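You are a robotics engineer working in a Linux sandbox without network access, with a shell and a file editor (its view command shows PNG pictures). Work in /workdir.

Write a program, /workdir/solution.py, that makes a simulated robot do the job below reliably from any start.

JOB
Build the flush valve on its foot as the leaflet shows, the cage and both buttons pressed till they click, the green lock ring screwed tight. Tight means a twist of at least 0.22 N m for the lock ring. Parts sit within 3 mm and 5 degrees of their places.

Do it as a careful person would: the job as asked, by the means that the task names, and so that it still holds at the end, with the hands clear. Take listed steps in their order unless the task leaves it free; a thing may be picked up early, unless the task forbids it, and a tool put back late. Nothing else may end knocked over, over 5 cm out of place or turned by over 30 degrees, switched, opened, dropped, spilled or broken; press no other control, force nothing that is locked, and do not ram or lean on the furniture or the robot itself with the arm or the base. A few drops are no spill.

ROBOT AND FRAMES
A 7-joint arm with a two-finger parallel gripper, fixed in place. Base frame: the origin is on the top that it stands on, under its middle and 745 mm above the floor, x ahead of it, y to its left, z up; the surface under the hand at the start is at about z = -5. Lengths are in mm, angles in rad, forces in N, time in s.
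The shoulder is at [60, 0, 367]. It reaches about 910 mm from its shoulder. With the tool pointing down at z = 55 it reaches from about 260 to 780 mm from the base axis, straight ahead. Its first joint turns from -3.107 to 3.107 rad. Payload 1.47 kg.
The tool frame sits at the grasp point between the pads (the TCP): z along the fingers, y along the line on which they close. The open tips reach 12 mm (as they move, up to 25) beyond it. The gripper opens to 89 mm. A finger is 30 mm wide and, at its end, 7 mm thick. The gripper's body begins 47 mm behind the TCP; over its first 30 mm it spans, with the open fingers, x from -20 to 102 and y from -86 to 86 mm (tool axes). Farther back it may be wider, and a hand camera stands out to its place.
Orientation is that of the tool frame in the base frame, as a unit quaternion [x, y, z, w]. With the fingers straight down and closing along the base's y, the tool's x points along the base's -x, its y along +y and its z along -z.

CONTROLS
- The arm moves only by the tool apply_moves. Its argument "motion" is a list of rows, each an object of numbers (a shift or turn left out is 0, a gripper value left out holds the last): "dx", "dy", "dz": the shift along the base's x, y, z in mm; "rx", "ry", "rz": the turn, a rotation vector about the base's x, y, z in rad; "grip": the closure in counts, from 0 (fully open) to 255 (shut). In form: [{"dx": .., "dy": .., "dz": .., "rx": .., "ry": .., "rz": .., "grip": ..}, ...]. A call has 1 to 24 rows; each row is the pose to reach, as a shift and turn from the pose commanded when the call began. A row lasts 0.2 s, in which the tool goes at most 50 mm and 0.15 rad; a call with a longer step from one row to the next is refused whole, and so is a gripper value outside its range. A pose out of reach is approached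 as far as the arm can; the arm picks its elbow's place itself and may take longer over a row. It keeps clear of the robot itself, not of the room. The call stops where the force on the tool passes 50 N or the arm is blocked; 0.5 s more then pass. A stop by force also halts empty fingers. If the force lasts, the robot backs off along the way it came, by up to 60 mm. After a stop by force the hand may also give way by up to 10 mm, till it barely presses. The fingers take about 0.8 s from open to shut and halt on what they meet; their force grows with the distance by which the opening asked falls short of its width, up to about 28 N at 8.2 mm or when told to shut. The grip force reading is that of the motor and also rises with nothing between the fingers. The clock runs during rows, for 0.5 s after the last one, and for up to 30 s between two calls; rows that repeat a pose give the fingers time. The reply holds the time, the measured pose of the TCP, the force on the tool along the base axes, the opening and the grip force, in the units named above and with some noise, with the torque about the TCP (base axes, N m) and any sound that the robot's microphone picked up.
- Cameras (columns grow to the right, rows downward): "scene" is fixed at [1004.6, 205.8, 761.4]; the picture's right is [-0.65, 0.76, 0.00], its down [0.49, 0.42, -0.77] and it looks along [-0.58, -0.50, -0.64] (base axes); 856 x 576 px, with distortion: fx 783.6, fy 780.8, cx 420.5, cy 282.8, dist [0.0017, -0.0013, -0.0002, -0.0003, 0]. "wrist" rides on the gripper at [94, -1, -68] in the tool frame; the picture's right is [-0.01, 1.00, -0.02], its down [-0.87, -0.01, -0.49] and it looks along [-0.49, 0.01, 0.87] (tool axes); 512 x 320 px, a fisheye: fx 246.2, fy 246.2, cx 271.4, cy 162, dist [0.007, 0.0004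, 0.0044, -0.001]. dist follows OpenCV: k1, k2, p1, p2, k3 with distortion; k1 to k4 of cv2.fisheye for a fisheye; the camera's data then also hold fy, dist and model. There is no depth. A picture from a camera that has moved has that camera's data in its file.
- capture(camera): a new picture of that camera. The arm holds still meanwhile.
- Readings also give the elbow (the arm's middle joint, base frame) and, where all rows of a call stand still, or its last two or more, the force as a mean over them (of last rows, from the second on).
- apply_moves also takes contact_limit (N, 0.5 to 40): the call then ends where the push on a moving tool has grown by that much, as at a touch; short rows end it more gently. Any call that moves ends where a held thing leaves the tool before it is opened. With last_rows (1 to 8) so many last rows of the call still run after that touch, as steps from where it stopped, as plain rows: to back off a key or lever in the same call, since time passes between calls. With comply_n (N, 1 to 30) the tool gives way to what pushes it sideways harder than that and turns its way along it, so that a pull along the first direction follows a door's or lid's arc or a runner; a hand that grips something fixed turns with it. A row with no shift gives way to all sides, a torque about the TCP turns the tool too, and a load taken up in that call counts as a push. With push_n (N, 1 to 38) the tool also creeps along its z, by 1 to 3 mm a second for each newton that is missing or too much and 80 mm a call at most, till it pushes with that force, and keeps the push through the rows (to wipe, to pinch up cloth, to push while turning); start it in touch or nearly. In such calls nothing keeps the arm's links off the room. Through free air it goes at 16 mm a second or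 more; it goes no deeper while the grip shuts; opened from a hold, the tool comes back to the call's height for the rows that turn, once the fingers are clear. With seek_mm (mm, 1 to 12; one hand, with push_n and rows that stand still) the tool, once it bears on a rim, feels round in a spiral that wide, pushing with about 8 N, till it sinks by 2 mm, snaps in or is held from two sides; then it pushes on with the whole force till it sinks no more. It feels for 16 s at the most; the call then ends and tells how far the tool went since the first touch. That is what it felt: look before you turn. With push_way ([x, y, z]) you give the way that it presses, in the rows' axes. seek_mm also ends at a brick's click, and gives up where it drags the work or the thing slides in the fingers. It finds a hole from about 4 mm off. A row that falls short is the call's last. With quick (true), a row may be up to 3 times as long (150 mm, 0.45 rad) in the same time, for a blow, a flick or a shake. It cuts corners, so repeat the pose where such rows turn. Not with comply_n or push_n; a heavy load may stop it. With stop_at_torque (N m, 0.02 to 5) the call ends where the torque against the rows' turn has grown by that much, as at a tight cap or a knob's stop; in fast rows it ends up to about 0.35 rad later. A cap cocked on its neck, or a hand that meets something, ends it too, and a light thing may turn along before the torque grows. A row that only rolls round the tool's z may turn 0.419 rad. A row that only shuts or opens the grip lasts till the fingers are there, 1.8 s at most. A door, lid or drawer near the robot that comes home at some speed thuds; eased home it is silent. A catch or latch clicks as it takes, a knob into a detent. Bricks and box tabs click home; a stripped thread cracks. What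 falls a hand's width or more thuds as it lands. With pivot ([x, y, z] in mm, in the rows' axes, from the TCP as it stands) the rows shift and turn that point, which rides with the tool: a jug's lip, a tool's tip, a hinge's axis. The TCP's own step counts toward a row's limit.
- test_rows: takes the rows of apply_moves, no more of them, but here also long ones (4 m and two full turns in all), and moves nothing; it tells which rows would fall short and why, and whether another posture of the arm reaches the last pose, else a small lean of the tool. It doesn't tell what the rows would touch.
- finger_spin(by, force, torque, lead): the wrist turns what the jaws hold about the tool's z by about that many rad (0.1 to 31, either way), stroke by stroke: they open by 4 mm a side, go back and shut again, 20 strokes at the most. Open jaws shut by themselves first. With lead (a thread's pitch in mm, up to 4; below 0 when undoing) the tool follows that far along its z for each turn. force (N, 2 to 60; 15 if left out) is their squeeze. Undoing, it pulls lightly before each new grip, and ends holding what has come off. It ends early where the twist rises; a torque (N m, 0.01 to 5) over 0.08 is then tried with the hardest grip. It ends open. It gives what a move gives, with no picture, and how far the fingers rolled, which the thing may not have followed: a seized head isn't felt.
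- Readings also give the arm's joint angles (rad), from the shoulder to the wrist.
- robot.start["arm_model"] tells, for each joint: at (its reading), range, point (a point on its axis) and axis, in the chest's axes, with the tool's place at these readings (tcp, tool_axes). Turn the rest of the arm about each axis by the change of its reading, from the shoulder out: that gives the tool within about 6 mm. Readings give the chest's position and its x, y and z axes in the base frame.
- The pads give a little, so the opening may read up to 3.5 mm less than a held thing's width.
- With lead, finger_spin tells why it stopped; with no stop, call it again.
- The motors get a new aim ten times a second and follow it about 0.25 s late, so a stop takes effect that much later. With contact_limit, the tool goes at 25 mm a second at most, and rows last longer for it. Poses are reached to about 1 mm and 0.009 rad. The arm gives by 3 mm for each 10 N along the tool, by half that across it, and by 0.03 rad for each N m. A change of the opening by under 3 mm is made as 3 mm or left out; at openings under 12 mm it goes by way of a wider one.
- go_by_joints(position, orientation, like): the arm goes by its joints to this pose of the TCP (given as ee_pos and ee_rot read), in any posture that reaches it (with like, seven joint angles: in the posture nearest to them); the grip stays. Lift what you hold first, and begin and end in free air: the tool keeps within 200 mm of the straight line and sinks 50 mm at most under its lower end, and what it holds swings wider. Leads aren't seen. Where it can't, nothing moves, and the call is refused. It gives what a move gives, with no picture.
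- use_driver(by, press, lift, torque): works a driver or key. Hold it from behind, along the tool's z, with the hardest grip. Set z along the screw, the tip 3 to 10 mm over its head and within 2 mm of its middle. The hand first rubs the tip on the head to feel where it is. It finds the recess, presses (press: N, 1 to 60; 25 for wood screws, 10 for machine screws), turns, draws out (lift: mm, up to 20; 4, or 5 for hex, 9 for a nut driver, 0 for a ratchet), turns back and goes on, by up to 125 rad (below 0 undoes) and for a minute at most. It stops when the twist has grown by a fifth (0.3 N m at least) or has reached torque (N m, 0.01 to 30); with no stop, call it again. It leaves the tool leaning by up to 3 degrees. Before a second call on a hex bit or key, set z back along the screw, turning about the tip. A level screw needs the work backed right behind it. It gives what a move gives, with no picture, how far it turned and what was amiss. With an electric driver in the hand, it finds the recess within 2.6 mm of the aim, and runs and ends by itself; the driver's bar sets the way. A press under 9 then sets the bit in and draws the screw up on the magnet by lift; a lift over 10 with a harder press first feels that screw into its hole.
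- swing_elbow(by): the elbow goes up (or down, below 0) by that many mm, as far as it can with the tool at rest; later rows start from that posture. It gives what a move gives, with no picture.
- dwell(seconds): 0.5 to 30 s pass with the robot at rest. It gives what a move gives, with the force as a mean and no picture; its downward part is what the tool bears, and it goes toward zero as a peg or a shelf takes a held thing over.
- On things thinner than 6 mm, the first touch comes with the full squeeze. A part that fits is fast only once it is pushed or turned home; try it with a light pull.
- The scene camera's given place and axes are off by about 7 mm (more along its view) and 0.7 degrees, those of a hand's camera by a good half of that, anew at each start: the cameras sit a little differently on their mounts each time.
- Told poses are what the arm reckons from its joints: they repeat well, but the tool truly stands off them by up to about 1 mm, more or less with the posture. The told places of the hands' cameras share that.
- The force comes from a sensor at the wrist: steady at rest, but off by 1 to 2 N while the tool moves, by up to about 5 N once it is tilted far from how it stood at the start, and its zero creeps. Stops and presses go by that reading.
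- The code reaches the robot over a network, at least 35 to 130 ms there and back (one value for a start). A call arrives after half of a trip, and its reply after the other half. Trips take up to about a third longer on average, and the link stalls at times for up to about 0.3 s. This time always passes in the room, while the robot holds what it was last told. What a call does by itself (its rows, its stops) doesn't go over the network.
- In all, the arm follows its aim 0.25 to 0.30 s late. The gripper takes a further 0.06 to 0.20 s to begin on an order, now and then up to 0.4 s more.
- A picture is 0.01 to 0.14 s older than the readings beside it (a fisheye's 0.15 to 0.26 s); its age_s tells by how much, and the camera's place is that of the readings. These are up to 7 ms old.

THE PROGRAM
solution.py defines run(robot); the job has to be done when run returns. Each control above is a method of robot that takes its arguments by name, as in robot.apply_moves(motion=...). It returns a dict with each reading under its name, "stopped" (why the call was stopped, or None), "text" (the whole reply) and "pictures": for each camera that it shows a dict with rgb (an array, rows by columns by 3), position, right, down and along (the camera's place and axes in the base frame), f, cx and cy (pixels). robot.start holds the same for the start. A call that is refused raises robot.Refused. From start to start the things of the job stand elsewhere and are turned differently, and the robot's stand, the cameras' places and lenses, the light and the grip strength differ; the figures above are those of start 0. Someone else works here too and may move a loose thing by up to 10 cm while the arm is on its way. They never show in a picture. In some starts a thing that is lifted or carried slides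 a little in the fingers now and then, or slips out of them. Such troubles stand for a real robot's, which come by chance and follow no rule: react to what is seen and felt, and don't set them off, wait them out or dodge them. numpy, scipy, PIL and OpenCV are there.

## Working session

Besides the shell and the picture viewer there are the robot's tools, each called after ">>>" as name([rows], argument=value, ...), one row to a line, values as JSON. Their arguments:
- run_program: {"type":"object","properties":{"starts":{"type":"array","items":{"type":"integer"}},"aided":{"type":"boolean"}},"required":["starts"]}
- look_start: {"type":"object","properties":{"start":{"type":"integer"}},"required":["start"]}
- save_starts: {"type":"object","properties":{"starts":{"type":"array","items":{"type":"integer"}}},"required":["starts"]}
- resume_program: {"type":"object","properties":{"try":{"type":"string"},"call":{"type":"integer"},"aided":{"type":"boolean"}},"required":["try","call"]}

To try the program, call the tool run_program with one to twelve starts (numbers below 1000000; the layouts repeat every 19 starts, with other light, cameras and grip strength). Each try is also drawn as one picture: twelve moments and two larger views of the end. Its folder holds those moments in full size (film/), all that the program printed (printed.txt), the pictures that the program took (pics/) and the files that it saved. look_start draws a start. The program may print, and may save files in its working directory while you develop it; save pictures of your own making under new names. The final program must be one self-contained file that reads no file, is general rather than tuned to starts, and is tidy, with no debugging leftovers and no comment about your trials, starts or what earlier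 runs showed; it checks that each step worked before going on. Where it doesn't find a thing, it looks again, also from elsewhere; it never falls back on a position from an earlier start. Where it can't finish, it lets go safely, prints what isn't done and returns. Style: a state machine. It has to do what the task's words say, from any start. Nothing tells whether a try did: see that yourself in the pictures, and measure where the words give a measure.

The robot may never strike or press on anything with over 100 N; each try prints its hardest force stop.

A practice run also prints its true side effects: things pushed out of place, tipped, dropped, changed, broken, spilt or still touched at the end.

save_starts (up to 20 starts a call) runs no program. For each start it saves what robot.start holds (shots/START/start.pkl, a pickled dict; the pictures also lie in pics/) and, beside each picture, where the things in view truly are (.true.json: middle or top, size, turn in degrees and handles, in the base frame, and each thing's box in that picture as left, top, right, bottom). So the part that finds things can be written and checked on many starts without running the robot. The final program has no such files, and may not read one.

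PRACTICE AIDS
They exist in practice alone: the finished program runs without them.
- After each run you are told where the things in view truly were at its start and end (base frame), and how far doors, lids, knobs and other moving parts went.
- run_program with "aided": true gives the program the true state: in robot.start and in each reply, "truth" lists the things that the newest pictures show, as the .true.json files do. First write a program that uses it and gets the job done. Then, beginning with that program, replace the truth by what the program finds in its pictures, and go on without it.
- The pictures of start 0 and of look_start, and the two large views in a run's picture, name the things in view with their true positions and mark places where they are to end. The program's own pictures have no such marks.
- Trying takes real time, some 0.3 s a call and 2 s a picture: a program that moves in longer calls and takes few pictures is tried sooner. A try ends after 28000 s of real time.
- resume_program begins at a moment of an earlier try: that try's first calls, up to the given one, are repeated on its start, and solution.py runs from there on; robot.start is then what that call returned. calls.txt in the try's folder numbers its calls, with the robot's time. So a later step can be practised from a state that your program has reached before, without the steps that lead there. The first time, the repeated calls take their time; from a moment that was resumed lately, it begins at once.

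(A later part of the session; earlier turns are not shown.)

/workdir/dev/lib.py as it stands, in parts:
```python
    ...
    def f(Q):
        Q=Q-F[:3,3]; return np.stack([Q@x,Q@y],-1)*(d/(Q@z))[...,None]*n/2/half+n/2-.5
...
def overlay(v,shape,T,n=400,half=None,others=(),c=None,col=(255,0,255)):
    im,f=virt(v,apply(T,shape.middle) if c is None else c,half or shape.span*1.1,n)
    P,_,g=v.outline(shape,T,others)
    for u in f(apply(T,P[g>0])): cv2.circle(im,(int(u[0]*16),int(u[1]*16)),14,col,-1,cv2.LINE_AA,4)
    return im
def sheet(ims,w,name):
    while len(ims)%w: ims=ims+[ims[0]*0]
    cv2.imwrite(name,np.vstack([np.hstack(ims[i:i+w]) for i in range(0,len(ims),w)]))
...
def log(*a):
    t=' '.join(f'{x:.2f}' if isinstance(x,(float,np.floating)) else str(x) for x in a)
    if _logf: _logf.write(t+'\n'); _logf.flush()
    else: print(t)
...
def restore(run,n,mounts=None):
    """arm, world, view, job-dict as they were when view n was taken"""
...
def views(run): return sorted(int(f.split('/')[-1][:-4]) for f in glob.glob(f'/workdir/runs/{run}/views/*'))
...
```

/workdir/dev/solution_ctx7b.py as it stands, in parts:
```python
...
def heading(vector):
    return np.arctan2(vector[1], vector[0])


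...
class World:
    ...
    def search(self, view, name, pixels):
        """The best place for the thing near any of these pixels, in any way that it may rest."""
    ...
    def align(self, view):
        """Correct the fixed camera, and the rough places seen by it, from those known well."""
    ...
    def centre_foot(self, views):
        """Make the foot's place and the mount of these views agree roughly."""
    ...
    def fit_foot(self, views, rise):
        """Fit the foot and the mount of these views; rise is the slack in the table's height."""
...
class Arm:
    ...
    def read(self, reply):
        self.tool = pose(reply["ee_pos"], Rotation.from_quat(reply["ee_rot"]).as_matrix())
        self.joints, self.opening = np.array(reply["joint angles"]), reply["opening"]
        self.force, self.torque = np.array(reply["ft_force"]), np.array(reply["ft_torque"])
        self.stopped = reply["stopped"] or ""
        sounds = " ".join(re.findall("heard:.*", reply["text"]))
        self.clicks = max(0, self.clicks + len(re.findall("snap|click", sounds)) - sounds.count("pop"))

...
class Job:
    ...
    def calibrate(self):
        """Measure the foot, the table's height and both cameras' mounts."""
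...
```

```bash
cd /workdir && cat src/30_view.py src/35_fit.py; cat dev/lib.py
```

```text
# ------------------------------------------------------------------ vision

def camera_frame(picture):
    u, _, v = np.linalg.svd(np.c_[picture["right"], picture["down"], picture["along"]])
    return pose(picture["position"], u @ v)


class Mount:
    """How far a camera truly sits from its told place."""

    PLAY = np.array([5, 5, 10, 0.01, 0.01, 0.01])

    def __init__(self):
        self.error = np.zeros(6)


class View:
    """One picture with its camera; hiders are the robot's own (shape, frame) pairs."""

    def __init__(self, picture, mount, hiders=()):
        self.rgb = np.asarray(picture["rgb"], np.float32)
        self.told, self.mount, self.hiders = camera_frame(picture), mount, list(hiders)
        self.focal = np.array([picture["f"], picture.get("fy", picture["f"])])
        self.centre = np.array([picture["cx"], picture["cy"]])
        self.fisheye = picture.get("model") == "fisheye"
        self.dist = np.array(picture.get("dist", np.zeros(5)), float)
        self.size = np.array(self.rgb.shape[1::-1])
        self.masks = {}
        opponent = np.array([[0.3, 0.5, 0.2], [1.0, -1.0, 0.0], [0.5, 0.5, -1.0]], np.float32)
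        self.tones = cv2.GaussianBlur(self.rgb, (0, 0), 0.6) @ opponent.T
        self.glare = ramp(self.rgb.max(2), 244, 252)    # too bright to have its true colour

    @property
    def frame(self):
        return self.told @ twist(self.mount.error)

    def doubt(self, frame):
        """How far off, in mm, a place may be that was measured in this picture."""
        return norm(frame[:3, 3] - self.frame[:3, 3]) / 150

    def project(self, points, frame=None):
        frame = self.frame if frame is None else frame
        local = (np.asarray(points, float) - frame[:3, 3]) @ frame[:3, :3]
        x, y, z = np.moveaxis(local, -1, 0)
        k = self.dist
        if self.fisheye:
            r = np.hypot(x, y) + 1e-9
            angle = np.arctan2(r, z)
            gain = angle * np.polyval([*k[3::-1], 1], np.minimum(angle, 1.3) ** 2) / r
            u, v = x * gain, y * gain
        else:
            x, y = x / np.maximum(z, 1), y / np.maximum(z, 1)
            r2 = np.minimum(x * x + y * y, 2)
            gain = np.polyval([k[4], k[1], k[0], 1], r2)
            u = x * gain + 2 * k[2] * x * y + k[3] * (r2 + 2 * x * x)
            v = y * gain + 2 * k[3] * x * y + k[2] * (r2 + 2 * y * y)
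        return np.stack([u, v], -1) * self.focal + self.centre

    def rays(self, pixels):
        flat = ((np.asarray(pixels, float) - self.centre) / self.focal).reshape(-1, 1, 2)
        undo = cv2.fisheye.undistortPoints if self.fisheye else cv2.undistortPoints
        flat = undo(flat, np.eye(3), self.dist)[:, 0]
        return unit(np.c_[flat, np.ones(len(flat))]) @ self.frame[:3, :3].T

    def on_level(self, pixels, height, up=UP):
        """Where the rays of these pixels come down to that height."""
        eye, rays = self.frame[:3, 3], self.rays(pixels)
        return eye + rays * ((height - eye @ up) / np.minimum(rays @ up, -1e-3))[:, None]

    def inside(self, pixels, margin=3):
        good = ((pixels > margin) & (pixels < self.size - 1 - margin)).all(-1)
        if self.fisheye:
            good &= norm((pixels - self.centre) / self.focal, axis=-1) < 1.0
        return good

    def shows(self, points, others=()):
        """Which points lie in the picture and are hidden by nothing that is known."""
        eye = self.frame[:3, 3]
        reach, rays = norm(points - eye, axis=1), unit(points - eye)
        good = self.inside(self.project(points))
        for shape, frame in (*others, *self.hiders):
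            good[good] = shape.hits(frame, eye, rays[good], -0.5).min(0) > reach[good] - 2
        return good

    def outline(self, shape, frame, others=()):
        """Like Shape.outline, without what is hidden or outside the picture."""
        points, tangents, plain = shape.outline(frame, self.frame[:3, 3])
        plain[plain > 0] *= self.shows(apply(frame, points[plain > 0]), others)
        return points, tangents, plain

    def find_edges(self, points, tangents, reach):
        """For each model point: the likeliest picture edge across it, its normal and weight."""
        pixels = self.project(points)
        along = unit(self.project(points + 0.2 * tangents) - pixels)
        normal = along[:, ::-1] * [1, -1]
        offsets = np.arange(-reach - 1, reach + 1.1, 0.5)
        grid = pixels[:, None] + offsets[:, None] * normal[:, None]
        profile = sum(cv2.remap(self.tones, (grid + s * along[:, None]).astype(np.float32), None,
                                cv2.INTER_CUBIC, borderMode=cv2.BORDER_REPLICATE)
                      for s in (-1.2, 0, 1.2)) / 3
        slope = norm(profile[:, 2:] - profile[:, :-2], axis=2)
        before, peak, after = slope[:, :-2], slope[:, 1:-1], slope[:, 2:]
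        floor = 3.0 + 0.02 * profile[:, 2:-2, 0]
        merit = np.sqrt(ramp(peak / floor, 0.8, 7)) * (peak >= before) * (peak > after)
        best = np.arange(len(points)), (merit * np.exp(-(offsets[2:-2] / reach) ** 2)).argmax(1)
        bend = np.minimum(before[best] - 2 * peak[best] + after[best], -1e-6)
        offset = offsets[2:-2][best[1]] + np.clip((before[best] - after[best]) / bend, -1, 1) / 4
        return pixels + offset[:, None] * normal, normal, merit[best]

    def colours(self):
        """How much each pixel looks like each of the parts' colours, from 0 to 1."""
        rgb = cv2.GaussianBlur(self.rgb, (0, 0), 0.8)
        light, logs = rgb.mean(2), np.log(rgb + 8)
        red, blue = logs[..., 0] - logs[..., 1], logs[..., 2] - logs[..., 1]
        tint, warmth = np.dstack([red, blue]), red - blue
        rows, columns = np.mgrid[2:self.size[1]:6, 2:self.size[0]:6].reshape(2, -1)
        spots = self.on_level(np.c_[columns, rows], 0)
        lit = (light[rows, columns] > 70) & (self.glare[rows, columns] < 1)
        near = lit & (norm(spots - SHOULDER * [1, 1, 0], axis=1) < 900) & (spots[:, 0] > 0)
        tints, warmths = tint[rows, columns], warmth[rows, columns]
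        near = near if near.sum() > 200 else np.ones_like(near)
        wood = near & (warmths >= np.percentile(warmths[near], 85) * 0.72 - 1e-3)
        table = np.median(tints[wood], 0)
        pale = lit & (warmths < 0.5 * (table[0] - table[1])) & (norm(tints, axis=1) < 0.18)
        white = np.median(tints[pale], 0) if pale.sum() > 150 else 0.12 * table
        paleness = (table - tint) @ (table - white) / max(norm(table - white) ** 2, 0.01)
        shade = light / np.median(light[rows, columns][wood])
        bare = (ramp(-abs(paleness), -0.85, -0.6) * (shade > 0.6)).astype(np.float32)
        sheen = cv2.blur(bare * paleness, (91, 91)) / (cv2.blur(bare, (91, 91)) + 0.05)
        paleness = (paleness - sheen) / np.maximum(1 - sheen, 0.6)
        red, blue = red - white[0], blue - white[1]
        maps = {"red": ramp(red + np.minimum(blue, 0) / 3, 0.42, 0.62),
                "blue": ramp(blue - red, 0.2, 0.45) * ramp(blue, -0.05, 0.1),
                "green": ramp(-red, 0.06, 0.22) * ramp(-blue, -0.05, 0.1),
                "yellow": ramp(table[1] - white[1] - blue, 0.3, 0.6) * ramp(shade, 0.15, 0.3)}
        plain = 1 - np.maximum.reduce([maps[name] for name in VIVID])
        neutral = ramp(paleness, 0.3, 0.65) * plain
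        maps["yellow"] *= plain
        maps["black"] = plain * np.maximum(ramp(-shade, -0.5, -0.28),
                                           neutral * ramp(-shade, -0.8, -0.55))
        maps["grey"] = np.maximum(neutral, 0.5 * plain * ramp(-shade, -0.35, -0.2))
        maps["white"] = np.maximum(neutral * ramp(shade, 0.35, 0.7),
                                   ramp(paleness, 0.15, 0.4) * ramp(shade, 1.15, 1.3) * plain)
        rings = [cv2.circle(np.zeros((33, 33), np.uint8), (16, 16), r, 1) for r in (7, 11, 16)]
        around = np.max([cv2.erode(light, ring) for ring in rings], axis=0)
        maps["hole"] = ramp(1 - light / (around + 1), 0.15, 0.4) * ramp(around, 50, 80)
        return {name: value.astype(np.float32) for name, value in maps.items()}

    def grain(self):
        """The edge direction at each pixel, as a doubled angle, scaled by the edge's strength."""
        dx = cv2.Sobel(self.tones, cv2.CV_32F, 1, 0) / 8
        dy = cv2.Sobel(self.tones, cv2.CV_32F, 0, 1) / 8
        field = np.dstack([(dx * dx - dy * dy).sum(2), (2 * dx * dy).sum(2)])
        field = cv2.GaussianBlur(field, (0, 0), 0.8)
        strength = np.sqrt(norm(field, axis=2)) / (2.5 + 0.015 * self.tones[..., 0])
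        return (unit(field) * ramp(strength, 0.6, 2)[..., None]).astype(np.float32)

    def covered(self, others):
        """Which pixels show the robot or one of these known things."""
        eye, key = self.frame[:3, 3], self.frame.tobytes()
        if key not in self.masks:
            rows, columns = np.mgrid[0:self.size[1]:2, 0:self.size[0]:2]
            self.masks = {key: self.rays(np.dstack([columns, rows]) + 0.5).reshape(*rows.shape, 3)}
        rays = self.masks[key]
        total = np.zeros(rays.shape[:2], bool)
        for shape, frame in (*others, *self.hiders):
            key = shape, frame.tobytes()
            if key not in self.masks:
                toward = apply(frame, shape.middle) - eye
                gap = toward @ toward - (shape.span + 4) ** 2
                mask = rays @ toward > (np.sqrt(gap) if gap > 0 else -np.inf)
                hits = shape.hits(frame, eye, rays[mask], -2.0)
                mask[mask] = np.isfinite(hits[[s.colour != "wood" for s in shape.solids]]).any(0)
                self.masks[key] = mask
            total |= self.masks[key]
        return cv2.resize(total.astype(np.float32), tuple(self.size))


class Fit:
    """A shape to be fitted to views; slack is how freely it may shift and turn in axes."""

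    def __init__(self, shape, frame, views, slack, axes=None, others=()):
        self.shape, self.frame, self.views, self.others = shape, frame, views, others
        self.slack = np.array(slack, float) + 1e-5
        self.axes = np.eye(3) if axes is None else axes
        self.moved = np.zeros(6)
        self.support = self.seen = 0.0

    @property
    def pivot(self):
        return apply(self.frame, self.shape.middle * UP)

    def move(self, step):
        self.moved += step
        about = pose(self.pivot, self.axes)
        self.frame = about @ twist(step) @ inv(about) @ self.frame


def refine(fits, reaches=(5, 4, 3, 2, 2), mount=None):
    """Pull the shapes' edges onto the pictures' edges; a given mount is corrected along."""
    slack = np.concatenate([Mount.PLAY] + [fit.slack for fit in fits])
    for reach in reaches:
        rows, gaps, weights = [], [], []
        for number, fit in enumerate(fits, 1):
            fit.seen = agreed = 0.0
            for view in fit.views:
                points, tangents, plain = view.outline(fit.shape, fit.frame, fit.others)
                shown = plain > 0
                if shown.sum() < 6:
                    continue
                points = apply(fit.frame, points[shown])
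                edge, normal, merit = view.find_edges(
                    points, tangents[shown] @ fit.frame[:3, :3].T, reach)
                pixels = view.project(points + np.eye(4, 3, -1)[:, None] * 0.01)
                slope = ((pixels[1:] - pixels[0]) * normal).sum(2).T / 0.01
                row = np.zeros((len(points), len(slack)))
                row[:, 6 * number:6 * number + 6] = np.c_[
                    slope @ fit.axes, np.cross(points - fit.pivot, slope) @ fit.axes]
                if view.mount is mount:
                    eye, axes = view.frame[:3, 3], view.frame[:3, :3]
                    row[:, :6] = -np.c_[slope @ axes, np.cross(points - eye, slope) @ axes]
                rows.append(row)
                gaps.append(((edge - pixels[0]) * normal).sum(1))
                weights.append((merit * plain[shown]) ** 2)
                fit.seen += (plain ** 2).sum()
                agreed += (plain[shown] ** 2 * ramp(merit, 0, 0.6))[abs(gaps[-1]) < 1.2].sum()
            fit.support = agreed / max(fit.seen, 10)
        if not rows:
            return
        rows, gaps, weights = map(np.concatenate, (rows, gaps, weights))
        moved = np.concatenate([mount.error if mount else np.zeros(6)] + [f.moved for f in fits])
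        step = np.zeros(len(slack))
        for scale in (1.0, 0.5, 0.3):
            trust = weights / (1 + ((gaps - rows @ step) / (scale * reach)) ** 2)
            step = np.linalg.solve(rows.T @ (rows * trust[:, None]) + np.diag(slack ** -2.0),
                                   rows.T @ (gaps * trust) - moved / slack ** 2)
        if mount:
            mount.error = mount.error + step[:6]
        for fit, part in zip(fits, step[6:].reshape(-1, 6)):
            fit.move(part)


def match(view, shape, frames, reach, others=(), up=UP):
    """Slide the shape's colours and edges, in each of frames, over the picture by up to
    reach mm. Gives the best likeness (1 at most) and that frame, shifted on its level."""
    eye, middle = view.frame[:3, 3], apply(frames[0], shape.middle)
    pixel = view.project(middle)
    if not view.inside(pixel, -15):
        return 0.0, frames[0]
    scale = view.focal[0] / max(norm(middle - eye), 2 * shape.span)
    stride = max(1.0, shape.span * scale / 24)
    half, slide = int(1.2 * shape.span * scale / stride) + 5, int(reach * scale / stride) + 1
    steps = np.arange(-half - slide, half + slide + 1) * stride
    grid = (np.dstack(np.meshgrid(steps, steps)) + pixel).astype(np.float32)
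    rays = view.rays(grid[slide:-slide, slide:-slide])

    def cut(image):
        return cv2.remap(image, grid, None, cv2.INTER_LINEAR)

    def overlap(image, stencil):
        return cv2.matchTemplate(image, stencil.astype(np.float32), cv2.TM_CCORR)

    free, telling = (1 - cut(view.covered(others))) * view.inside(grid, 0), 1 - 0.7 * cut(view.glare)
    names = sorted({solid.colour for solid in shape.solids} - {"wood"})
    labels = np.array([[*names, "wood"].index(solid.colour) for solid in shape.solids])
    maps = [cut(view.colours[name]) * free for name in names]
    grain = cut(cv2.GaussianBlur(view.grain, (0, 0), 0.7 * stride)) * (0.9 + 0.3 * stride)
    grain = (grain * (free / np.maximum(norm(grain, axis=2), 1))[..., None]).astype(np.float32)
    best = 0.0, frames[0]
    for frame in frames:
        hits = shape.hits(frame, eye, rays)
        drawn = np.where(np.isfinite(hits.min(0)), labels[hits.argmin(0)], len(names))
        drawn = drawn.reshape(2 * half + 1, -1)
        body = (drawn < len(names)).astype(np.uint8)
        halo = cv2.dilate(body, np.ones((7, 7))) - cv2.dilate(body, np.ones((3, 3)))
        areas = np.array([overlap(free, drawn == i).clip(0.1) for i in range(len(names))])
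        filled = np.array([overlap(image, drawn == i) for i, image in enumerate(maps)])
        fill = (filled * areas ** -0.4).sum(0) / (areas ** 0.6).sum(0)
        spill = overlap(maps[areas.sum((1, 2)).argmax()] * telling, halo) / (overlap(free, halo) + 1)

        points, tangents, plain = shape.outline(frame, eye)
        points, tangents, plain = points[plain > 0], tangents[plain > 0], plain[plain > 0]
        spots, ahead = view.project(apply(frame, [points, points + 0.2 * tangents]))
        angle = 2 * heading((ahead - spots).T)
        columns, rows = ((spots - pixel) / stride + half).round().clip(0, 2 * half).astype(int).T
        lines = np.zeros((*drawn.shape, 3))
        lines[rows, columns] = np.c_[-np.cos(angle), -np.sin(angle), 1 + 0 * angle] * plain[:, None]
        edges = overlap(grain, lines[..., :2]) / (overlap(free, lines[..., 2]) + 3)

        likeness = np.sqrt(np.maximum(fill - 0.6 * spill, 0) * ramp(edges, 0, 0.85)
                           * ramp(areas.sum(0) / (body.sum() + 1), 0.05, 0.8))
        row, column = np.unravel_index(likeness.argmax(), likeness.shape)
        if likeness[row, column] > best[0]:
            seen = pixel + stride * (np.array([column, row]) - slide)
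            shift = view.on_level(seen, middle @ up, up)[0] - middle
            best = float(likeness[row, column]), shifted(frame, shift)
    return best


def find_rib(view, frame, most, others=()):
    """The cage's frame, rolled about its axis to where its rib shows as a yellow stripe. If there
    is none, the roll is the one within most rad that best suits the cage's outline."""
    angles, heights = circle(72), np.r_[3, 8, 46:80:6, 81:89:2]    # not at the windows
    points = apply(frame, [32.5 * level(angle) + height * UP for angle in angles for height in heights])
    aside = 9 * unit(np.cross(points - view.frame[:3, 3], frame[:3, 2]))
    pixels = view.project([points, points - aside, points + aside]).astype(np.float32)
    yellow, *beside = cv2.remap(view.colours["yellow"], pixels, None, cv2.INTER_LINEAR)
    shown = view.shows(points, [*others, (DRUM, frame)]).reshape(len(angles), -1)
    stripe = ((yellow - np.max(beside, 0)).reshape(shown.shape) * shown).mean(1)
    likely = angles[stripe > max(0.06, 0.6 * stripe.max())]
    most = most if shown[0].mean() > 0.2 else min(most, 0.7)
    coarse = likely if len(likely) else np.linspace(-most, most, 3 + 2 * int(most / 0.3))
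    for angles in (coarse, np.linspace(-0.12, 0.12, 7)):
        frames = [frame @ spin(angle) for angle in angles]
        frame = pose(frame[:3, 3], match(view, SHAPES["valve cage"], frames, 3, others)[1][:3, :3])
    return frame


def find_in_hand(view, name, tool, expected, bias):
    """Fit a held part. It may have slid between the pads; bias favours that it has not."""
    shape, across = SHAPES[name], tool[:3, 1]

    def fitted(frame, slack, reaches):
        axis = frame[:3, 2]
        side = unit(np.cross(across, axis))
        fit = Fit(shape, frame, [view], [*slack, 0.03 * (name in KEYED)],
                  np.c_[side, np.cross(axis, side), axis])
        refine([fit], reaches)
        return fit

    def rolled(frame, most):
        return find_rib(view, frame, most) if name == "valve cage" else frame

    def merit(fit):
        slide = apply(fit.frame @ inv(expected), pads[:3, 3]) - pads[:3, 3]
        tilt = fit.frame[:3, 2] - expected[:3, 2]
        return (fit.support * min(1, 1.1 * fit.seen / (plain.seen + 1)) - 0.2 * norm(tilt)
                - 0.13 * np.tanh(norm(slide) / 6) - 0.004 * norm(slide))

    plain = fitted(rolled(expected, 0.1), [1, 1, 0.05, 0, 0.001], (5, 4, 3, 2, 2))
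    pads, found = pose(apply(tool, 16 * UP)), []
    facing = unit(view.frame[:3, 3] - apply(expected, shape.middle))
    for angle in np.arange(-6, 7) * 0.09:
        frame = pads @ pose(axes=rot(across * angle)) @ inv(pads) @ expected
        found.append(match(view, shape, [frame, shifted(frame, -8 * UP)], 20, up=facing))
    frames = [plain.frame] + [frame for _, frame in sorted(found, key=first, reverse=True)[:5]]
    frames += [rolled(frame, np.pi) for frame in frames[:3]]
    slid = max((fitted(frame, [4, 2, 4, 0.005, 0.2], (9, 7, 5, 4, 3, 2, 2)) for frame in frames),
               key=merit)
    log("in hand", plain.support, np.r_[plain.moved[:2], 57 * heading((inv(expected) @ plain.frame)[:3, 0])], "slid", merit(slid), np.array([norm((slid.frame - expected)[:3, 3]), 57 * norm((slid.frame - expected)[:3, 2])]), "SLID" * int(merit(slid) > max(0.33, (1 + bias) * plain.support + 0.3 * bias)))  #DBG
    if merit(slid) > max(0.33, (1 + bias) * plain.support + 0.3 * bias):
        return slid
    plain.move(np.r_[-plain.moved[:3].clip(-1.5, 1.5) / 2, 0, 0, 0])
    return plain


def blobs(view, look, z, others):
    """Pixels of the ten plainest patches at height z that have a thing's colour and size."""
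    steps = np.arange(-950, 950, look.size / 2.5)
    spots = np.dstack(np.meshgrid(steps[steps > -350], steps, z)) + SHOULDER * [1, 1, 0]
    pixels = view.project(spots).astype(np.float32)
    image = cv2.blur(view.colours[look.colour] * (1 - view.covered(others)), (3, 3))
    chart = cv2.remap(image, pixels, None, cv2.INTER_LINEAR, borderMode=cv2.BORDER_REPLICATE)
    chart = cv2.GaussianBlur(chart, (0, 0), 1.5)
    around = np.sort([np.roll(chart, (7 * level(angle)[:2]).round().astype(int), (0, 1))
                      for angle in circle(10)], axis=0)
    patch = chart - around[3:9].mean(0)
    peaks = (patch >= cv2.dilate(patch, np.ones((7, 7)))) & (patch > 0.1) & view.inside(pixels)
    peaks &= norm(spots - SHOULDER, axis=2) < 1000
    return pixels[peaks][np.argsort(-patch[peaks])[:10]]


import glob,pickle,json,sys,time
for _f in sorted(glob.glob('/workdir/src/*.py')): exec(compile(open(_f).read(),_f,'exec'))
np.set_printoptions(precision=2,suppress=True,linewidth=170)
def virt(v,c,half,n):
    F=v.frame; c=np.asarray(c,float)
    z=unit(c-F[:3,3]); x=unit(F[:3,0]-z*(z@F[:3,0])); y=np.cross(z,x)
    if v.fisheye and y[2]>0: x,y=-x,-y
    g=(np.arange(n)+.5-n/2)*2*half/n
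    uv=v.project(c+g[None,:,None]*x+g[:,None,None]*y).astype(np.float32)
    im=cv2.remap(v.rgb[:,:,::-1].astype(np.uint8),uv[...,0],uv[...,1],cv2.INTER_CUBIC)
    d=norm(c-F[:3,3])
    def f(Q):
        Q=Q-F[:3,3]; return np.stack([Q@x,Q@y],-1)*(d/(Q@z))[...,None]*n/2/half+n/2-.5
    return im,f
def overlay(v,shape,T,n=400,half=None,others=(),c=None,col=(255,0,255)):
    im,f=virt(v,apply(T,shape.middle) if c is None else c,half or shape.span*1.1,n)
    P,_,g=v.outline(shape,T,others)
    for u in f(apply(T,P[g>0])): cv2.circle(im,(int(u[0]*16),int(u[1]*16)),14,col,-1,cv2.LINE_AA,4)
    return im
def sheet(ims,w,name):
    while len(ims)%w: ims=ims+[ims[0]*0]
    cv2.imwrite(name,np.vstack([np.hstack(ims[i:i+w]) for i in range(0,len(ims),w)]))
def load(i):
    s=pickle.load(open(f'/workdir/shots/{i}/start.pkl','rb'))
    tr={t['name']:t for c in ('scene','wrist') for t in json.load(open(f'/workdir/shots/{i}/pics/000_{c}.true.json'))['things']}
    return s,tr
def draw(im,v,shape,T,col=(255,0,255),sc=1):
    P,_,g=v.outline(shape,T)
    for u in v.project(apply(T,P[g>0])): cv2.circle(im,tuple((((u+.5)*sc-.5)*16).astype(int).tolist()),12,col,-1,cv2.LINE_AA,4)
def colmap(v):
    c=v.colours; return np.clip(sum(c[k][...,None]*np.array(x) for k,x in dict(red=(0,0,255),blue=(255,0,0),green=(0,200,0),yellow=(0,255,255),black=(120,0,120),grey=(100,100,100),white=(150,150,150)).items()),0,255).astype(np.uint8)

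_logf=None
def log(*a):
    t=' '.join(f'{x:.2f}' if isinstance(x,(float,np.floating)) else str(x) for x in a)
    if _logf: _logf.write(t+'\n'); _logf.flush()
    else: print(t)
class _Fake:
    def __init__(s,st): s.start=st
def restore(run,n,mounts=None):
    """arm, world, view, job-dict as they were when view n was taken"""
    run=glob.glob(f'/workdir/runs/{run}')[0]; d=pickle.load(open(f'{run}/views/{n}.pkl','rb'))
    a=Arm(_Fake(load(0)[0])); vars(a).update(d['arm']); w=World(); vars(w).update(d['world'])
    for k,e in d['mounts'].items(): a.mounts[k].error=e
    if mounts: a.mounts=mounts
    c='wrist' if d['pic'].get('model')=='fisheye' else 'scene'
    a.robot.capture=lambda camera:{'pictures':{c:d['pic']}}
    return a,w,a.view(c),d

def views(run): return sorted(int(f.split('/')[-1][:-4]) for f in glob.glob(f'/workdir/runs/{run}/views/*'))
def job_at(run,n):
    """a Job as it was at snapshot n"""
    d=pickle.load(open(f'/workdir/runs/{run}/snap/{n}.pkl','rb')); j=Job(_Fake(load(0)[0])); vars(j).update(d['job']); vars(j.world).update(d['world']); vars(j.arm).update(d['arm']); j.planner.failures=d['failures']
    if j.grasp: j.grasp=Grasp(*j.grasp)
    for k,e in d['mounts'].items(): j.arm.mounts[k].error=e
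    for m in views(run)[::-1]:
        if m<=n:
            v=restore(run,m,j.arm.mounts)[2]
            if not v.fisheye: j.world.overview=v; break
    return j
```

```bash
cd /workdir && grep -n -E "^(foot|pin|scene) " runs/072_start7706/log.txt; sed -n 60,85p runs/072_start7706/log.txt | cut -c1-200; echo; grep -h -E "^foot " runs/0[4-6]*/log.txt | awk 'NR%2==0' | cut -c1-170 | tail -50; cat dev/t_sheet.py
```

```text
68:foot [348.83 385.66  -4.52] 134.82 [0.56 0.33 0.41 0.35] [ 6.34  3.65 -2.7   0.21 -1.62  1.15]
73:pin [-0.33  0.24  0.02]
75:foot [348.06 386.09  -4.5 ] 134.52 [0.66 0.4  0.53 0.41] [ 6.6   3.32 -3.43  0.06 -1.95  1.37]
105:scene [-16.82  -2.98  14.8   -0.87   0.63   1.07]
   # 22 apply {'n': 8} 63.10 [377.2, 327.9, 112.7] F [-0.2, -0.1, -0.2] o 88.90 
   view 23 wrist
way 112.70 spare 19.34 60.00 q [ 0.97  0.6  -0.    1.76 -0.09  1.12 -0.18]
   # 24 apply {'n': 14} 66.90 [355.0, 397.5, 132.2] F [0.3, -0.1, 0.0] o 88.90 
   view 25 wrist
way 132.20 spare 21.52 36.52 q [ 0.91  0.36 -0.    2.29 -0.    0.49 -0.28]
   # 26 apply {'n': 7} 69.40 [341.8, 362.5, 110.7] F [0.0, 0.0, 0.0] o 88.90 
   view 27 wrist
foot [348.83 385.66  -4.52] 134.82 [0.56 0.33 0.41 0.35] [ 6.34  3.65 -2.7   0.21 -1.62  1.15]
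way 110.70 spare 21.47 43.23 q [ 0.93  0.41 -0.    2.2  -0.    0.53  0.03]
   # 28 apply {'n': 6} 72.70 [348.6, 385.9, 111.4] F [0.1, -0.1, 0.1] o 88.90 
   # 29 apply {'n': 1, 'grip': 255} 74.60 [348.6, 385.8, 111.3] F [0.2, 0.1, -0.2] o 0.00 mean force: [0.08, -0.03, -0.05]
   # 30 apply {'contact_limit': 3, 'n': 21} 78.50 [348.5, 385.9, 91.9] F [-0.2, 0.1, 0.6] o 0.00 stopped in row 16: TOUCH
pin [-0.33  0.24  0.02]
   # 31 apply {'n': 4} 80.00 [348.8, 385.6, 132.4] F [0.2, 0.1, 0.1] o 0.00 
foot [348.06 386.09  -4.5 ] 134.52 [0.66 0.4  0.53 0.41] [ 6.6   3.32 -3.43  0.06 -1.95  1.37]
track w float share 1.00 was 0.94 score 0.94 at [213.95 437.58   9.5 ] up 1.00 moved 4.52
track w valve cage share 1.00 was 0.74 score 0.74 at [385.62 303.39  24.67] up 0.01 moved 6.88
track w overflow tube share 1.00 was 0.52 score 0.52 at [173.51 498.22  47.75] up 1.00 moved 6.23
track w button bracket share 1.00 was 0.84 score 0.84 at [202.06 335.49   5.5 ] up 1.00 moved 6.71
track w full flush button share 0.48 was 0.45 score 0.45 at [303.7  528.87   3.76] up 0.13 moved 8.22
track w valve seal share 1.00 was 0.97 score 0.97 at [487.23 565.32   3.  ] up 1.00 moved 12.92
track w float share 1.00 was 0.95 score 0.95 at [209.34 430.37   9.5 ] up 1.00 moved 8.56
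track w lock ring share 1.00 was 0.98 score 0.98 at [351.45 671.05   7.4 ] up 1.00 moved 8.15
track w valve cage share 0.45 was 0.46 score 0.46 at [379.83 296.03  24.6 ] up 0.03 moved 9.13
track w overflow tube share 1.00 was 0.39 score 0.39 at [169.04 491.12  47.75] up 1.00 moved 8.39

foot [419.03  42.    -6.8 ] 141.62 [1.06 0.38 0.92 0.42] [ 0.12  1.16 -4.72 -0.18  0.4   0.09]
foot [ 334.8  -174.03   -7.8 ] 90.93 [1.07 0.45 0.88 0.6 ] [-0.58  2.74 -1.19 -0.37 -0.05 -0.16]
foot [ 239.62 -304.09   -5.2 ] 92.79 [1.06 0.37 0.89 0.39] [ 2.46  6.71 -2.16 -0.65  0.06 -0.47]
foot [ 334.85 -174.11   -7.5 ] 90.81 [1.07 0.47 0.9  0.59] [-0.61  2.68 -1.46 -0.41 -0.09 -0.02]
foot [ 239.57 -304.03   -5.1 ] 92.68 [1.07 0.39 0.89 0.4 ] [ 2.46  7.19 -2.17 -0.58  0.02 -0.35]
foot [275.45 254.21  -3.4 ] -178.18 [0.97 0.38 0.83 0.39] [  1.58   2.02 -15.38  -0.16   0.11   0.15]
foot [ 510.04 -320.87   -6.6 ] 92.81 [1.   0.33 0.87 0.32] [ 0.46 -3.45  1.92  0.03  0.18 -0.12]
foot [ 453.07 -268.33   -0.2 ] 46.67 [0.97 0.57 0.8  0.59] [ 2.99  4.69 -5.09  0.42  0.2   0.11]
foot [379.33  78.22  -9.  ] 139.97 [0.98 0.46 0.83 0.49] [-3.97  0.08 -7.1  -0.33 -0.13  0.02]
foot [401.91  39.08  -8.9 ] 130.33 [0.97 0.6  0.82 0.62] [-0.56 -3.16 -1.35 -0.08  0.07 -0.06]
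foot [418.57  41.57  -6.6 ] 141.19 [1.03 0.35 0.9  0.36] [-2.4   3.74  2.12 -0.54  0.12 -0.05]
foot [ 302.86 -546.32   -5.4 ] -177.63 [1.03 0.59 0.88 0.57] [-1.33 -0.67  1.23 -0.23  0.44  0.22]
foot [ 453.05 -268.15   -0.  ] 46.94 [0.96 0.57 0.78 0.59] [ 3.1   4.68 -5.18  0.42  0.21 -0.11]
foot [401.73  39.21  -8.8 ] 130.76 [0.94 0.59 0.8  0.61] [-1.04 -3.01 -1.56 -0.05  0.27 -0.43]
foot [418.56  41.58  -6.6 ] 141.41 [1.03 0.36 0.9  0.36] [-2.43  3.92  2.22 -0.49  0.16 -0.26]
foot [275.47 254.42  -2.6 ] -177.93 [0.86 0.47 1.03 0.36] [-4.53 -4.23 -6.04  0.03  0.46 -0.05]
foot [418.71 -82.22  -2.7 ] 129.44 [1.04 0.58 0.89 0.59] [ 0.19  4.15 -5.56 -0.62 -0.19 -0.07]
foot [599.01 -56.65  -5.  ] -130.25 [1.07 0.42 0.9  0.42] [-1.11  0.78 -4.12  0.17 -0.15  0.11]
foot [ 334.83 -174.11   -7.8 ] 90.95 [1.08 0.37 0.9  0.49] [-0.48  2.72 -1.11 -0.36 -0.07 -0.17]
foot [473.21 203.4   -4.  ] 96.43 [1.01 0.42 0.83 0.47] [ 1.99 -0.28 -1.71 -0.25  0.5   0.28]
foot [ 343.22 -339.27   -8.4 ] 87.32 [1.04 0.56 0.91 0.59] [-0.59  2.26 -1.16 -0.68  0.18 -0.15]
foot [ 343.04 -212.04   -9.4 ] 89.84 [0.9  0.32 0.77 0.31] [-1.52 -1.6  -6.84 -0.04 -0.44  0.28]
foot [ 509.79 -320.78   -6.7 ] 92.47 [1.02 0.33 0.88 0.34] [ 0.47 -3.12  1.74  0.02  0.07  0.2 ]
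foot [275.39 254.29  -2.7 ] -178.05 [0.87 0.42 1.03 0.36] [-4.26 -4.32 -5.95  0.01  0.37  0.08]
foot [ 334.33 -174.57  -10.2 ] 91.25 [0.93 0.34 0.78 0.35] [-3.14 -3.41 -2.87  0.4  -0.05 -0.24]
foot [600.06 -56.26  -4.7 ] -130.10 [0.95 0.4  0.8  0.41] [ 1.92  0.72  0.96  0.21  0.17 -0.26]
foot [ 376.59 -277.84   -9.3 ] 93.00 [1.07 0.39 0.92 0.37] [ 0.02  4.27 -0.53 -0.07  0.06 -0.69]
foot [ 325.06 -267.02   -5.  ] 96.46 [1.06 0.43 0.91 0.47] [ 1.38  1.44  0.86 -0.14 -0.15 -0.31]
foot [ 313.5  -175.84   -1.4 ] 91.50 [1.03 0.41 0.9  0.4 ] [-2.85  2.31  1.44  0.08  0.33 -0.05]
foot [ 365.68 -139.28   -9.2 ] 129.93 [1.1  0.61 0.91 0.62] [-0.7   0.52  0.11  0.39 -0.06 -0.01]
foot [ 348.86 -304.06   -0.3 ] 84.56 [0.89 0.31 0.75 0.32] [-5.27 -0.09  2.68 -0.3  -0.05  0.41]
foot [ 299.11 -235.61   -9.3 ] 94.23 [0.99 0.31 0.84 0.31] [ 2.19  1.23 -2.11 -0.54  0.29 -0.16]
foot [ 341.28 -338.33   -8.4 ] 87.12 [0.83 0.39 0.98 0.38] [-0.65  2.58  0.07 -0.47 -0.01 -0.05]
foot [275.31 253.14  -2.8 ] -177.91 [1.08 0.6  0.9  0.63] [-0.73 -1.79 -8.09  0.41  0.33 -0.23]
foot [ 510.47 -320.3    -0.1 ] 92.47 [1.03 0.39 0.89 0.39] [ 0.34  0.35 -3.32 -0.72 -0.09  0.23]
foot [ 487.77 -199.46   -8.7 ] 49.60 [1.   0.58 0.83 0.63] [-4.    1.61  1.88 -0.3  -0.11  0.44]
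foot [ 312.11 -256.89   -3.3 ] 85.35 [1.1  0.64 0.92 0.64] [ 1.39  1.28 -2.58 -0.41  0.25 -0.06]
foot [ 546.32 -237.43   -1.9 ] 49.48 [0.85 0.32 0.71 0.35] [ 0.07 -3.1   0.4  -0.65 -0.1   0.15]
foot [ 488.01 -199.3    -8.7 ] 49.91 [1.   0.54 0.83 0.62] [-4.43  1.    2.04 -0.43  0.01  0.18]
foot [ 312.21 -256.91   -3.3 ] 85.12 [1.08 0.63 0.93 0.64] [ 2.27  1.66 -2.68 -0.29 -0.01  0.1 ]
foot [ 254.18 -275.4    -0.1 ] 91.94 [1.06 0.43 0.9  0.43] [  1.39   2.55 -18.3    0.01   0.5    0.07]
foot [ 487.26 -201.1    -7.2 ] 49.98 [0.84 0.37 0.67 0.46] [ 0.31  2.57 -5.13 -0.31  0.07  0.22]
foot [ 302.94 -546.07   -5.5 ] -177.69 [0.99 0.56 0.84 0.54] [-1.79 -1.78 -6.18 -0.13  0.42 -0.  ]
foot [ 313.73 -258.53   -4.9 ] 84.03 [1.   0.49 0.84 0.51] [ 4.79  0.61 -3.77 -0.64 -0.5   0.83]
foot [417.12 -82.16  -4.8 ] 129.39 [1.   0.36 0.86 0.37] [-2.68  2.57 -4.86  0.24  0.04 -0.14]
foot [600.64 -56.71  -0.7 ] -130.02 [0.94 0.58 0.78 0.56] [ 3.38 -1.22  2.42 -0.16  0.06  0.71]
foot [495.97   4.22  -0.7 ] 96.67 [0.94 0.36 0.78 0.37] [-0.91 -1.4  -4.25 -0.06  0.52  0.24]
foot [472.9  202.94  -4.2 ] 96.02 [1.06 0.37 0.87 0.51] [-0.41 -0.02  1.4  -0.14 -0.48  0.17]
foot [378.79  77.86  -9.3 ] 139.95 [1.04 0.59 0.88 0.6 ] [-0.86  1.82  2.31 -0.26  0.54  0.36]
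foot [ 324.74 -266.44   -7.3 ] 96.56 [1.04 0.4  0.88 0.43] [ 0.85  1.07 -0.89 -0.05 -0.22  0.19]
from lib import *
L=[]
for x in sys.argv[1:]:
    R,ns=x.split(':')
    for n in ns.split(','):
        a=restore(R,n)[2].rgb[:,:,::-1].astype(np.uint8).copy(); a=cv2.resize(a,(512,320)); cv2.putText(a,f'{R[9:]}:{n}',(5,20),0,.6,(255,0,255),2); L.append(a)
sheet(L,3,'../v/a.png')
```

```bash
cd /workdir && cat > dev/t_cal0.py <<'E'
from lib import *
R='072_start7706'
ns=[14,16,18,21,23,25,27]
a,w,v,d=restore(R,ns[0]); M=a.mounts
print(w.places['foot'], M['wrist'].error)
V=[restore(R,n,M)[2] for n in ns]
for m in views(R):
    if m<14:
        x=restore(R,m,M)[2]
        if not x.fisheye: w.overview=x
L=[]
for i in range(len(V)):
    w.centre_foot(V[:i+1]); w.align(w.overview)
    print(i,w.places['foot'][:3,3],np.degrees(heading(w.places['foot'][:3,0])),M['wrist'].error*[1,1,1,57,57,57])
for v in V: L.append(overlay(v,SHAPES['foot'],w.places['foot'],n=380))
sheet(L,4,'../v/a.png')
E
./py t_cal0.py
```

```text
[[ -0.71  -0.71  -0.   363.1 ]
 [  0.71  -0.71   0.   377.62]
 [ -0.    -0.     1.    -5.  ]
 [  0.     0.     0.     1.  ]] [0. 0. 0. 0. 0. 0.]
0 [350.72 385.85  -5.  ] 135.02733539699537 [ 0. -0.  0.  0.  0.  0.]
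1 [350.72 385.85  -5.  ] 135.02733539699537 [ 0. -0.  0.  0.  0.  0.]
2 [350.72 385.85  -5.  ] 135.02733539699537 [ 0. -0.  0.  0.  0.  0.]
3 [350.72 385.85  -5.  ] 135.02733539699537 [ 0. -0.  0.  0.  0.  0.]
4 [350.72 385.85  -5.  ] 135.02733539699537 [ 0. -0.  0.  0.  0.  0.]
5 [350.72 385.85  -5.  ] 135.02733539699537 [ 0. -0.  0.  0.  0.  0.]
6 [350.72 385.85  -5.  ] 135.02733539699537 [ 0. -0.  0.  0.  0.  0.]
```

View /workdir/v/a.png

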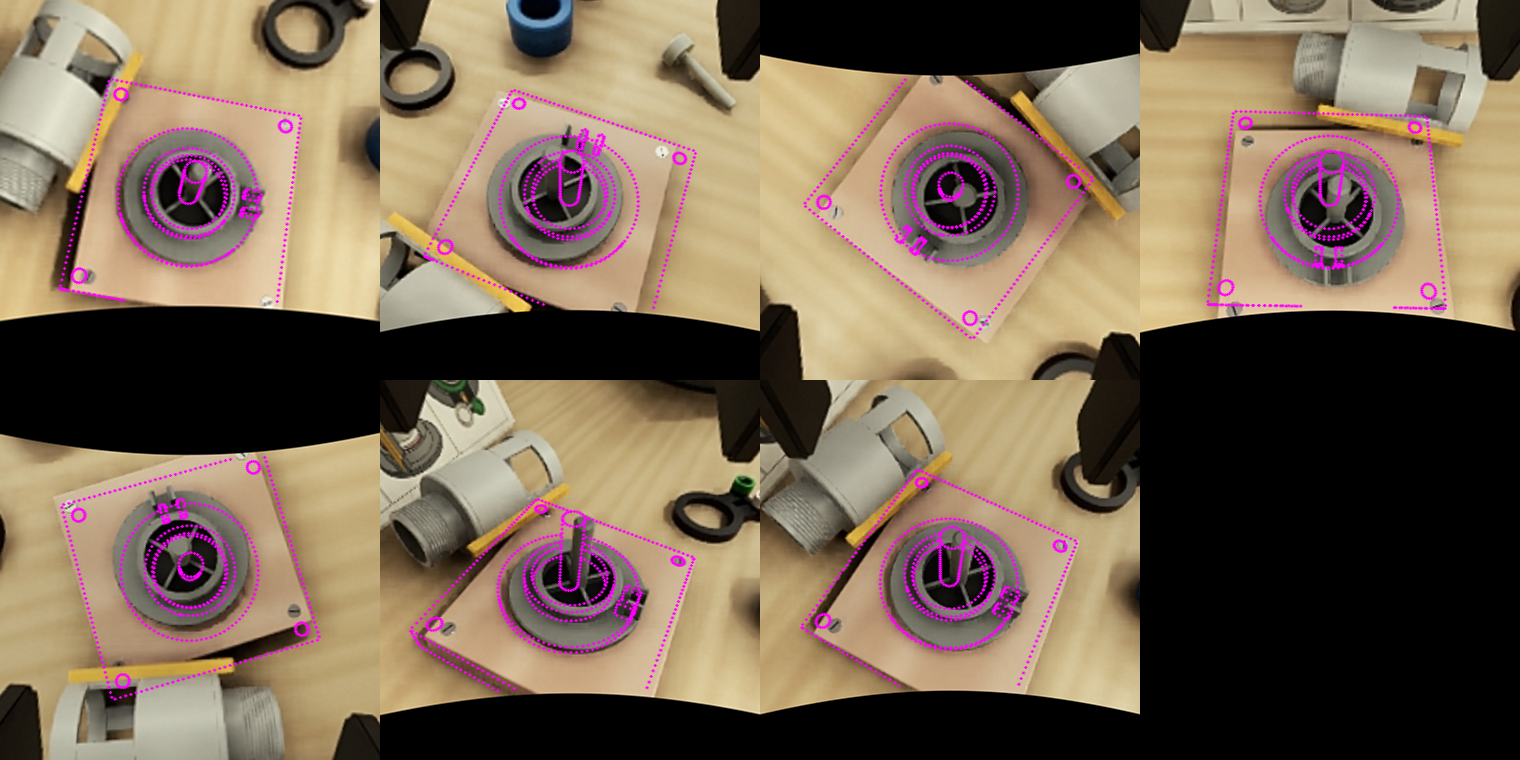

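```bash
cd /workdir && grep -n "least_squares" src/*.py && nproc && cat > dev/t_cal.py <<'E'
import lib
from lib import *
import re, multiprocessing as mp
lib.log=lambda *a:None
def one(R):
    try:
        t=open(f'/workdir/runs/{R}/log.txt').read()
        m=re.search(r'== calibrate.*?\nfoot ',t,re.S)
        if not m: return None
        ns=[int(x) for x in re.findall(r'view (\d+) wrist',m.group(0))]
        a,w,v,d=restore(R,ns[0]); M=a.mounts
        V=[restore(R,n,M)[2] for n in ns]
        sc=[int(x) for x in re.findall(r'view (\d+) scene',t) if int(x)<ns[0]]
        w.overview=restore(R,sc[-1],M)[2]
        for i in range(len(V)):
            w.centre_foot(V[:i+1]); w.align(w.overview)
            if i==0: e0=norm(M['wrist'].error)
        rough=w.places['foot'][:3,3].copy(); e1=M['wrist'].error*[1,1,1,57,57,57]
        s=w.fit_foot(V,4)
        return f"{R:16s} e0 {e0:.0e} rough|e| {norm(e1):5.2f} rough-fine {(rough-w.places['foot'][:3,3])} s {s:.2f} {w.places['foot'][:3,3]} {M['wrist'].error*[1,1,1,57,57,57]}"
    except Exception as e: return f'{R} ERR {e!r}'
runs=sorted(f.split('/')[-2] for g in sys.argv[1:] for f in glob.glob(f'/workdir/runs/{g}/log.txt'))
with mp.Pool(4) as p:
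    for r in p.imap(one,runs):
        if r: print(r,flush=True)
E
time ./py t_cal.py '072*' '06*' '053*' '049*' '046*' > /tmp/cal_old.txt; cut -c1-100 /tmp/cal_old.txt
```

```text
src/10_geometry.py:10:from scipy.optimize import least_squares
src/40_world.py:256:        view.mount.error = least_squares(misses, view.mount.error, loss="soft_l1", x_scale="jac").x
src/40_world.py:274:        guess = least_squares(misses, np.r_[mount.error, 0, 0], loss="soft_l1", x_scale="jac").x
2
046_start15      e0 2e-15 rough|e|  0.00 rough-fine [ 3.36 -0.86 -1.27] s 0.96 [ 376.23 -277.94   -3
046_start17      e0 2e-21 rough|e|  0.00 rough-fine [-2.64  3.59 -3.02] s 0.93 [ 314.51 -176.99   -1
046_start18      e0 7e-18 rough|e|  0.00 rough-fine [2.7  0.99 4.56] s 1.03 [ 365.62 -139.15   -9.56
046_start26      e0 1e-16 rough|e|  0.00 rough-fine [ 2.92  0.53 -0.43] s 0.95 [529.8   58.49  -4.57
046_start33      e0 9e-21 rough|e|  0.00 rough-fine [-0.7  -0.17 -2.88] s 0.98 [ 239.79 -304.77   -2
046_start35      e0 5e-10 rough|e|  0.00 rough-fine [0.04 1.7  2.82] s 1.06 [419.    41.98  -7.82] [
049_start22      e0 2e-19 rough|e|  0.00 rough-fine [-4.67 -2.65 -2.72] s 1.00 [275.5  254.18  -2.28
049_start23      e0 2e-10 rough|e|  0.00 rough-fine [-1.97  1.72  2.8 ] s 1.01 [ 510.01 -320.86   -7
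049_start30      e0 8e-21 rough|e|  0.00 rough-fine [ 2.6   0.72 -4.66] s 0.96 [ 453.07 -268.33   -0
049_start43      e0 6e-22 rough|e|  0.00 rough-fine [ 4.22 -3.51  4.62] s 0.98 [379.33  78.24  -9.62
049_start44      e0 1e-17 rough|e|  0.00 rough-fine [-4.62  0.72  3.55] s 0.97 [401.93  39.07  -8.55
049_start54      e0 7e-21 rough|e|  0.00 rough-fine [ 6.39 -2.94  2.13] s 1.03 [418.57  41.54  -7.13
053_start117     e0 4e-14 rough|e|  0.00 rough-fine [ 1.56 -0.54  0.88] s 1.03 [ 302.85 -546.3    -5
053_start30      e0 5e-20 rough|e|  0.00 rough-fine [ 2.63  0.53 -4.86] s 0.95 [ 453.05 -268.15   -0
053_start44      e0 4e-19 rough|e|  0.00 rough-fine [-4.41  0.58  3.55] s 0.94 [401.73  39.2   -8.55
053_start54      e0 2e-20 rough|e|  0.00 rough-fine [ 6.41 -2.95  2.35] s 1.03 [418.55  41.56  -7.35
053_start60      e0 3e-13 rough|e|  0.00 rough-fine [-2.94 -5.75 -2.54] s 0.77 [275.45 254.38  -2.46
053_start67      e0 6e-20 rough|e|  0.00 rough-fine [ 3.16 -4.33 -1.  ] s 1.06 [418.68 -82.25  -4.  
053_start81      e0 2e-19 rough|e|  0.00 rough-fine [ 0.49 -1.5  -0.43] s 1.07 [599.02 -56.64  -4.57
060_start300     e0 8e-21 rough|e|  0.00 rough-fine [ 3.73 -5.06  4.58] s 1.07 [ 376.58 -277.84   -9
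060_start301     e0 8e-19 rough|e|  0.00 rough-fine [ 3.22 -2.2   0.26] s 1.05 [ 325.05 -267.03   -5
060_start302     e0 3e-18 rough|e|  0.00 rough-fine [ 0.1  -1.43 -4.86] s 1.05 [ 313.49 -175.86   -0
060_start303     e0 5e-11 rough|e|  0.00 rough-fine [-1.63 -1.85  4.14] s 1.11 [ 365.68 -139.28   -9
060_start304     e0 2e-20 rough|e|  0.00 rough-fine [-1.94 -3.04 -3.7 ] s 0.90 [ 348.83 -304.08   -1
060_start305     e0 1e-11 rough|e|  0.00 rough-fine [ 7.3  -2.28  3.94] s 0.99 [ 299.1  -235.62   -8
060_start306     e0 6e-20 rough|e|  0.00 rough-fine [ 4.51 -5.47  3.45] s 0.76 [ 341.29 -338.36   -8
060_start307     e0 3e-21 rough|e|  0.00 rough-fine [-3.18 -2.69 -2.49] s 1.08 [275.32 253.14  -2.51
060_start308     e0 3e-20 rough|e|  0.00 rough-fine [ 2.    1.87 -3.89] s 1.04 [ 510.41 -320.36   -1
060_start309     e0 2e-20 rough|e|  0.00 rough-fine [ 1.84 -3.65  3.77] s 1.00 [ 487.77 -199.47   -8
060_start310     e0 3e-21 rough|e|  0.00 rough-fine [ 3.31  1.2  -1.46] s 1.10 [ 312.1  -256.89   -3
060_start312     e0 9e-10 rough|e|  0.00 rough-fine [ 0.5   1.63 -0.75] s 0.89 [ 546.3  -237.53   -4
063_start309     e0 1e-20 rough|e|  0.00 rough-fine [ 1.61 -3.79  4.36] s 1.00 [ 487.98 -199.32   -9
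063_start310     e0 3e-21 rough|e|  0.00 rough-fine [ 3.17  1.19 -1.48] s 1.09 [ 312.21 -256.9    -3
063_start421     e0 3e-18 rough|e|  0.00 rough-fine [ 3.7   2.91 -4.82] s 1.06 [ 254.18 -275.4    -0
063_start461     e0 4e-16 rough|e|  0.00 rough-fine [ 1.2  -1.41  3.73] s 0.85 [ 487.23 -201.11   -8
064_start402     e0 2e-21 rough|e|  0.00 rough-fine [-0.58  1.92  1.74] s 1.00 [ 302.99 -546.1    -6
064_start405     e0 1e-19 rough|e|  0.00 rough-fine [3.68 0.22 2.14] s 1.04 [ 313.69 -258.53   -7.14
064_start409     e0 2e-09 rough|e|  0.00 rough-fine [-2.46 -2.63 -1.  ] s 1.00 [417.13 -82.13  -4.  
064_start423     e0 5e-20 rough|e|  0.00 rough-fine [-0.58  4.58 -3.68] s 0.94 [600.62 -56.73  -1.32
064_start453     e0 3e-11 rough|e|  0.00 rough-fine [-3.07  1.1  -5.32] s 0.96 [496.02   4.41   0.32
064_start529     e0 6e-19 rough|e|  0.00 rough-fine [ 0.03 -1.23 -0.9 ] s 1.06 [472.91 202.94  -4.1 
064_start537     e0 5e-22 rough|e|  0.00 rough-fine [4.57 4.08 3.71] s 1.04 [378.81  77.81  -8.71] [
064_start548     e0 1e-18 rough|e|  0.00 rough-fine [1.24 0.83 3.01] s 1.04 [ 324.73 -266.43   -8.01
072_start7706    e0 4e-19 rough|e|  0.00 rough-fine [ 1.89  0.19 -0.48] s 0.56 [348.83 385.66  -4.52
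real	1m16.703s
user	2m28.330s
sys	0m1.068s
```

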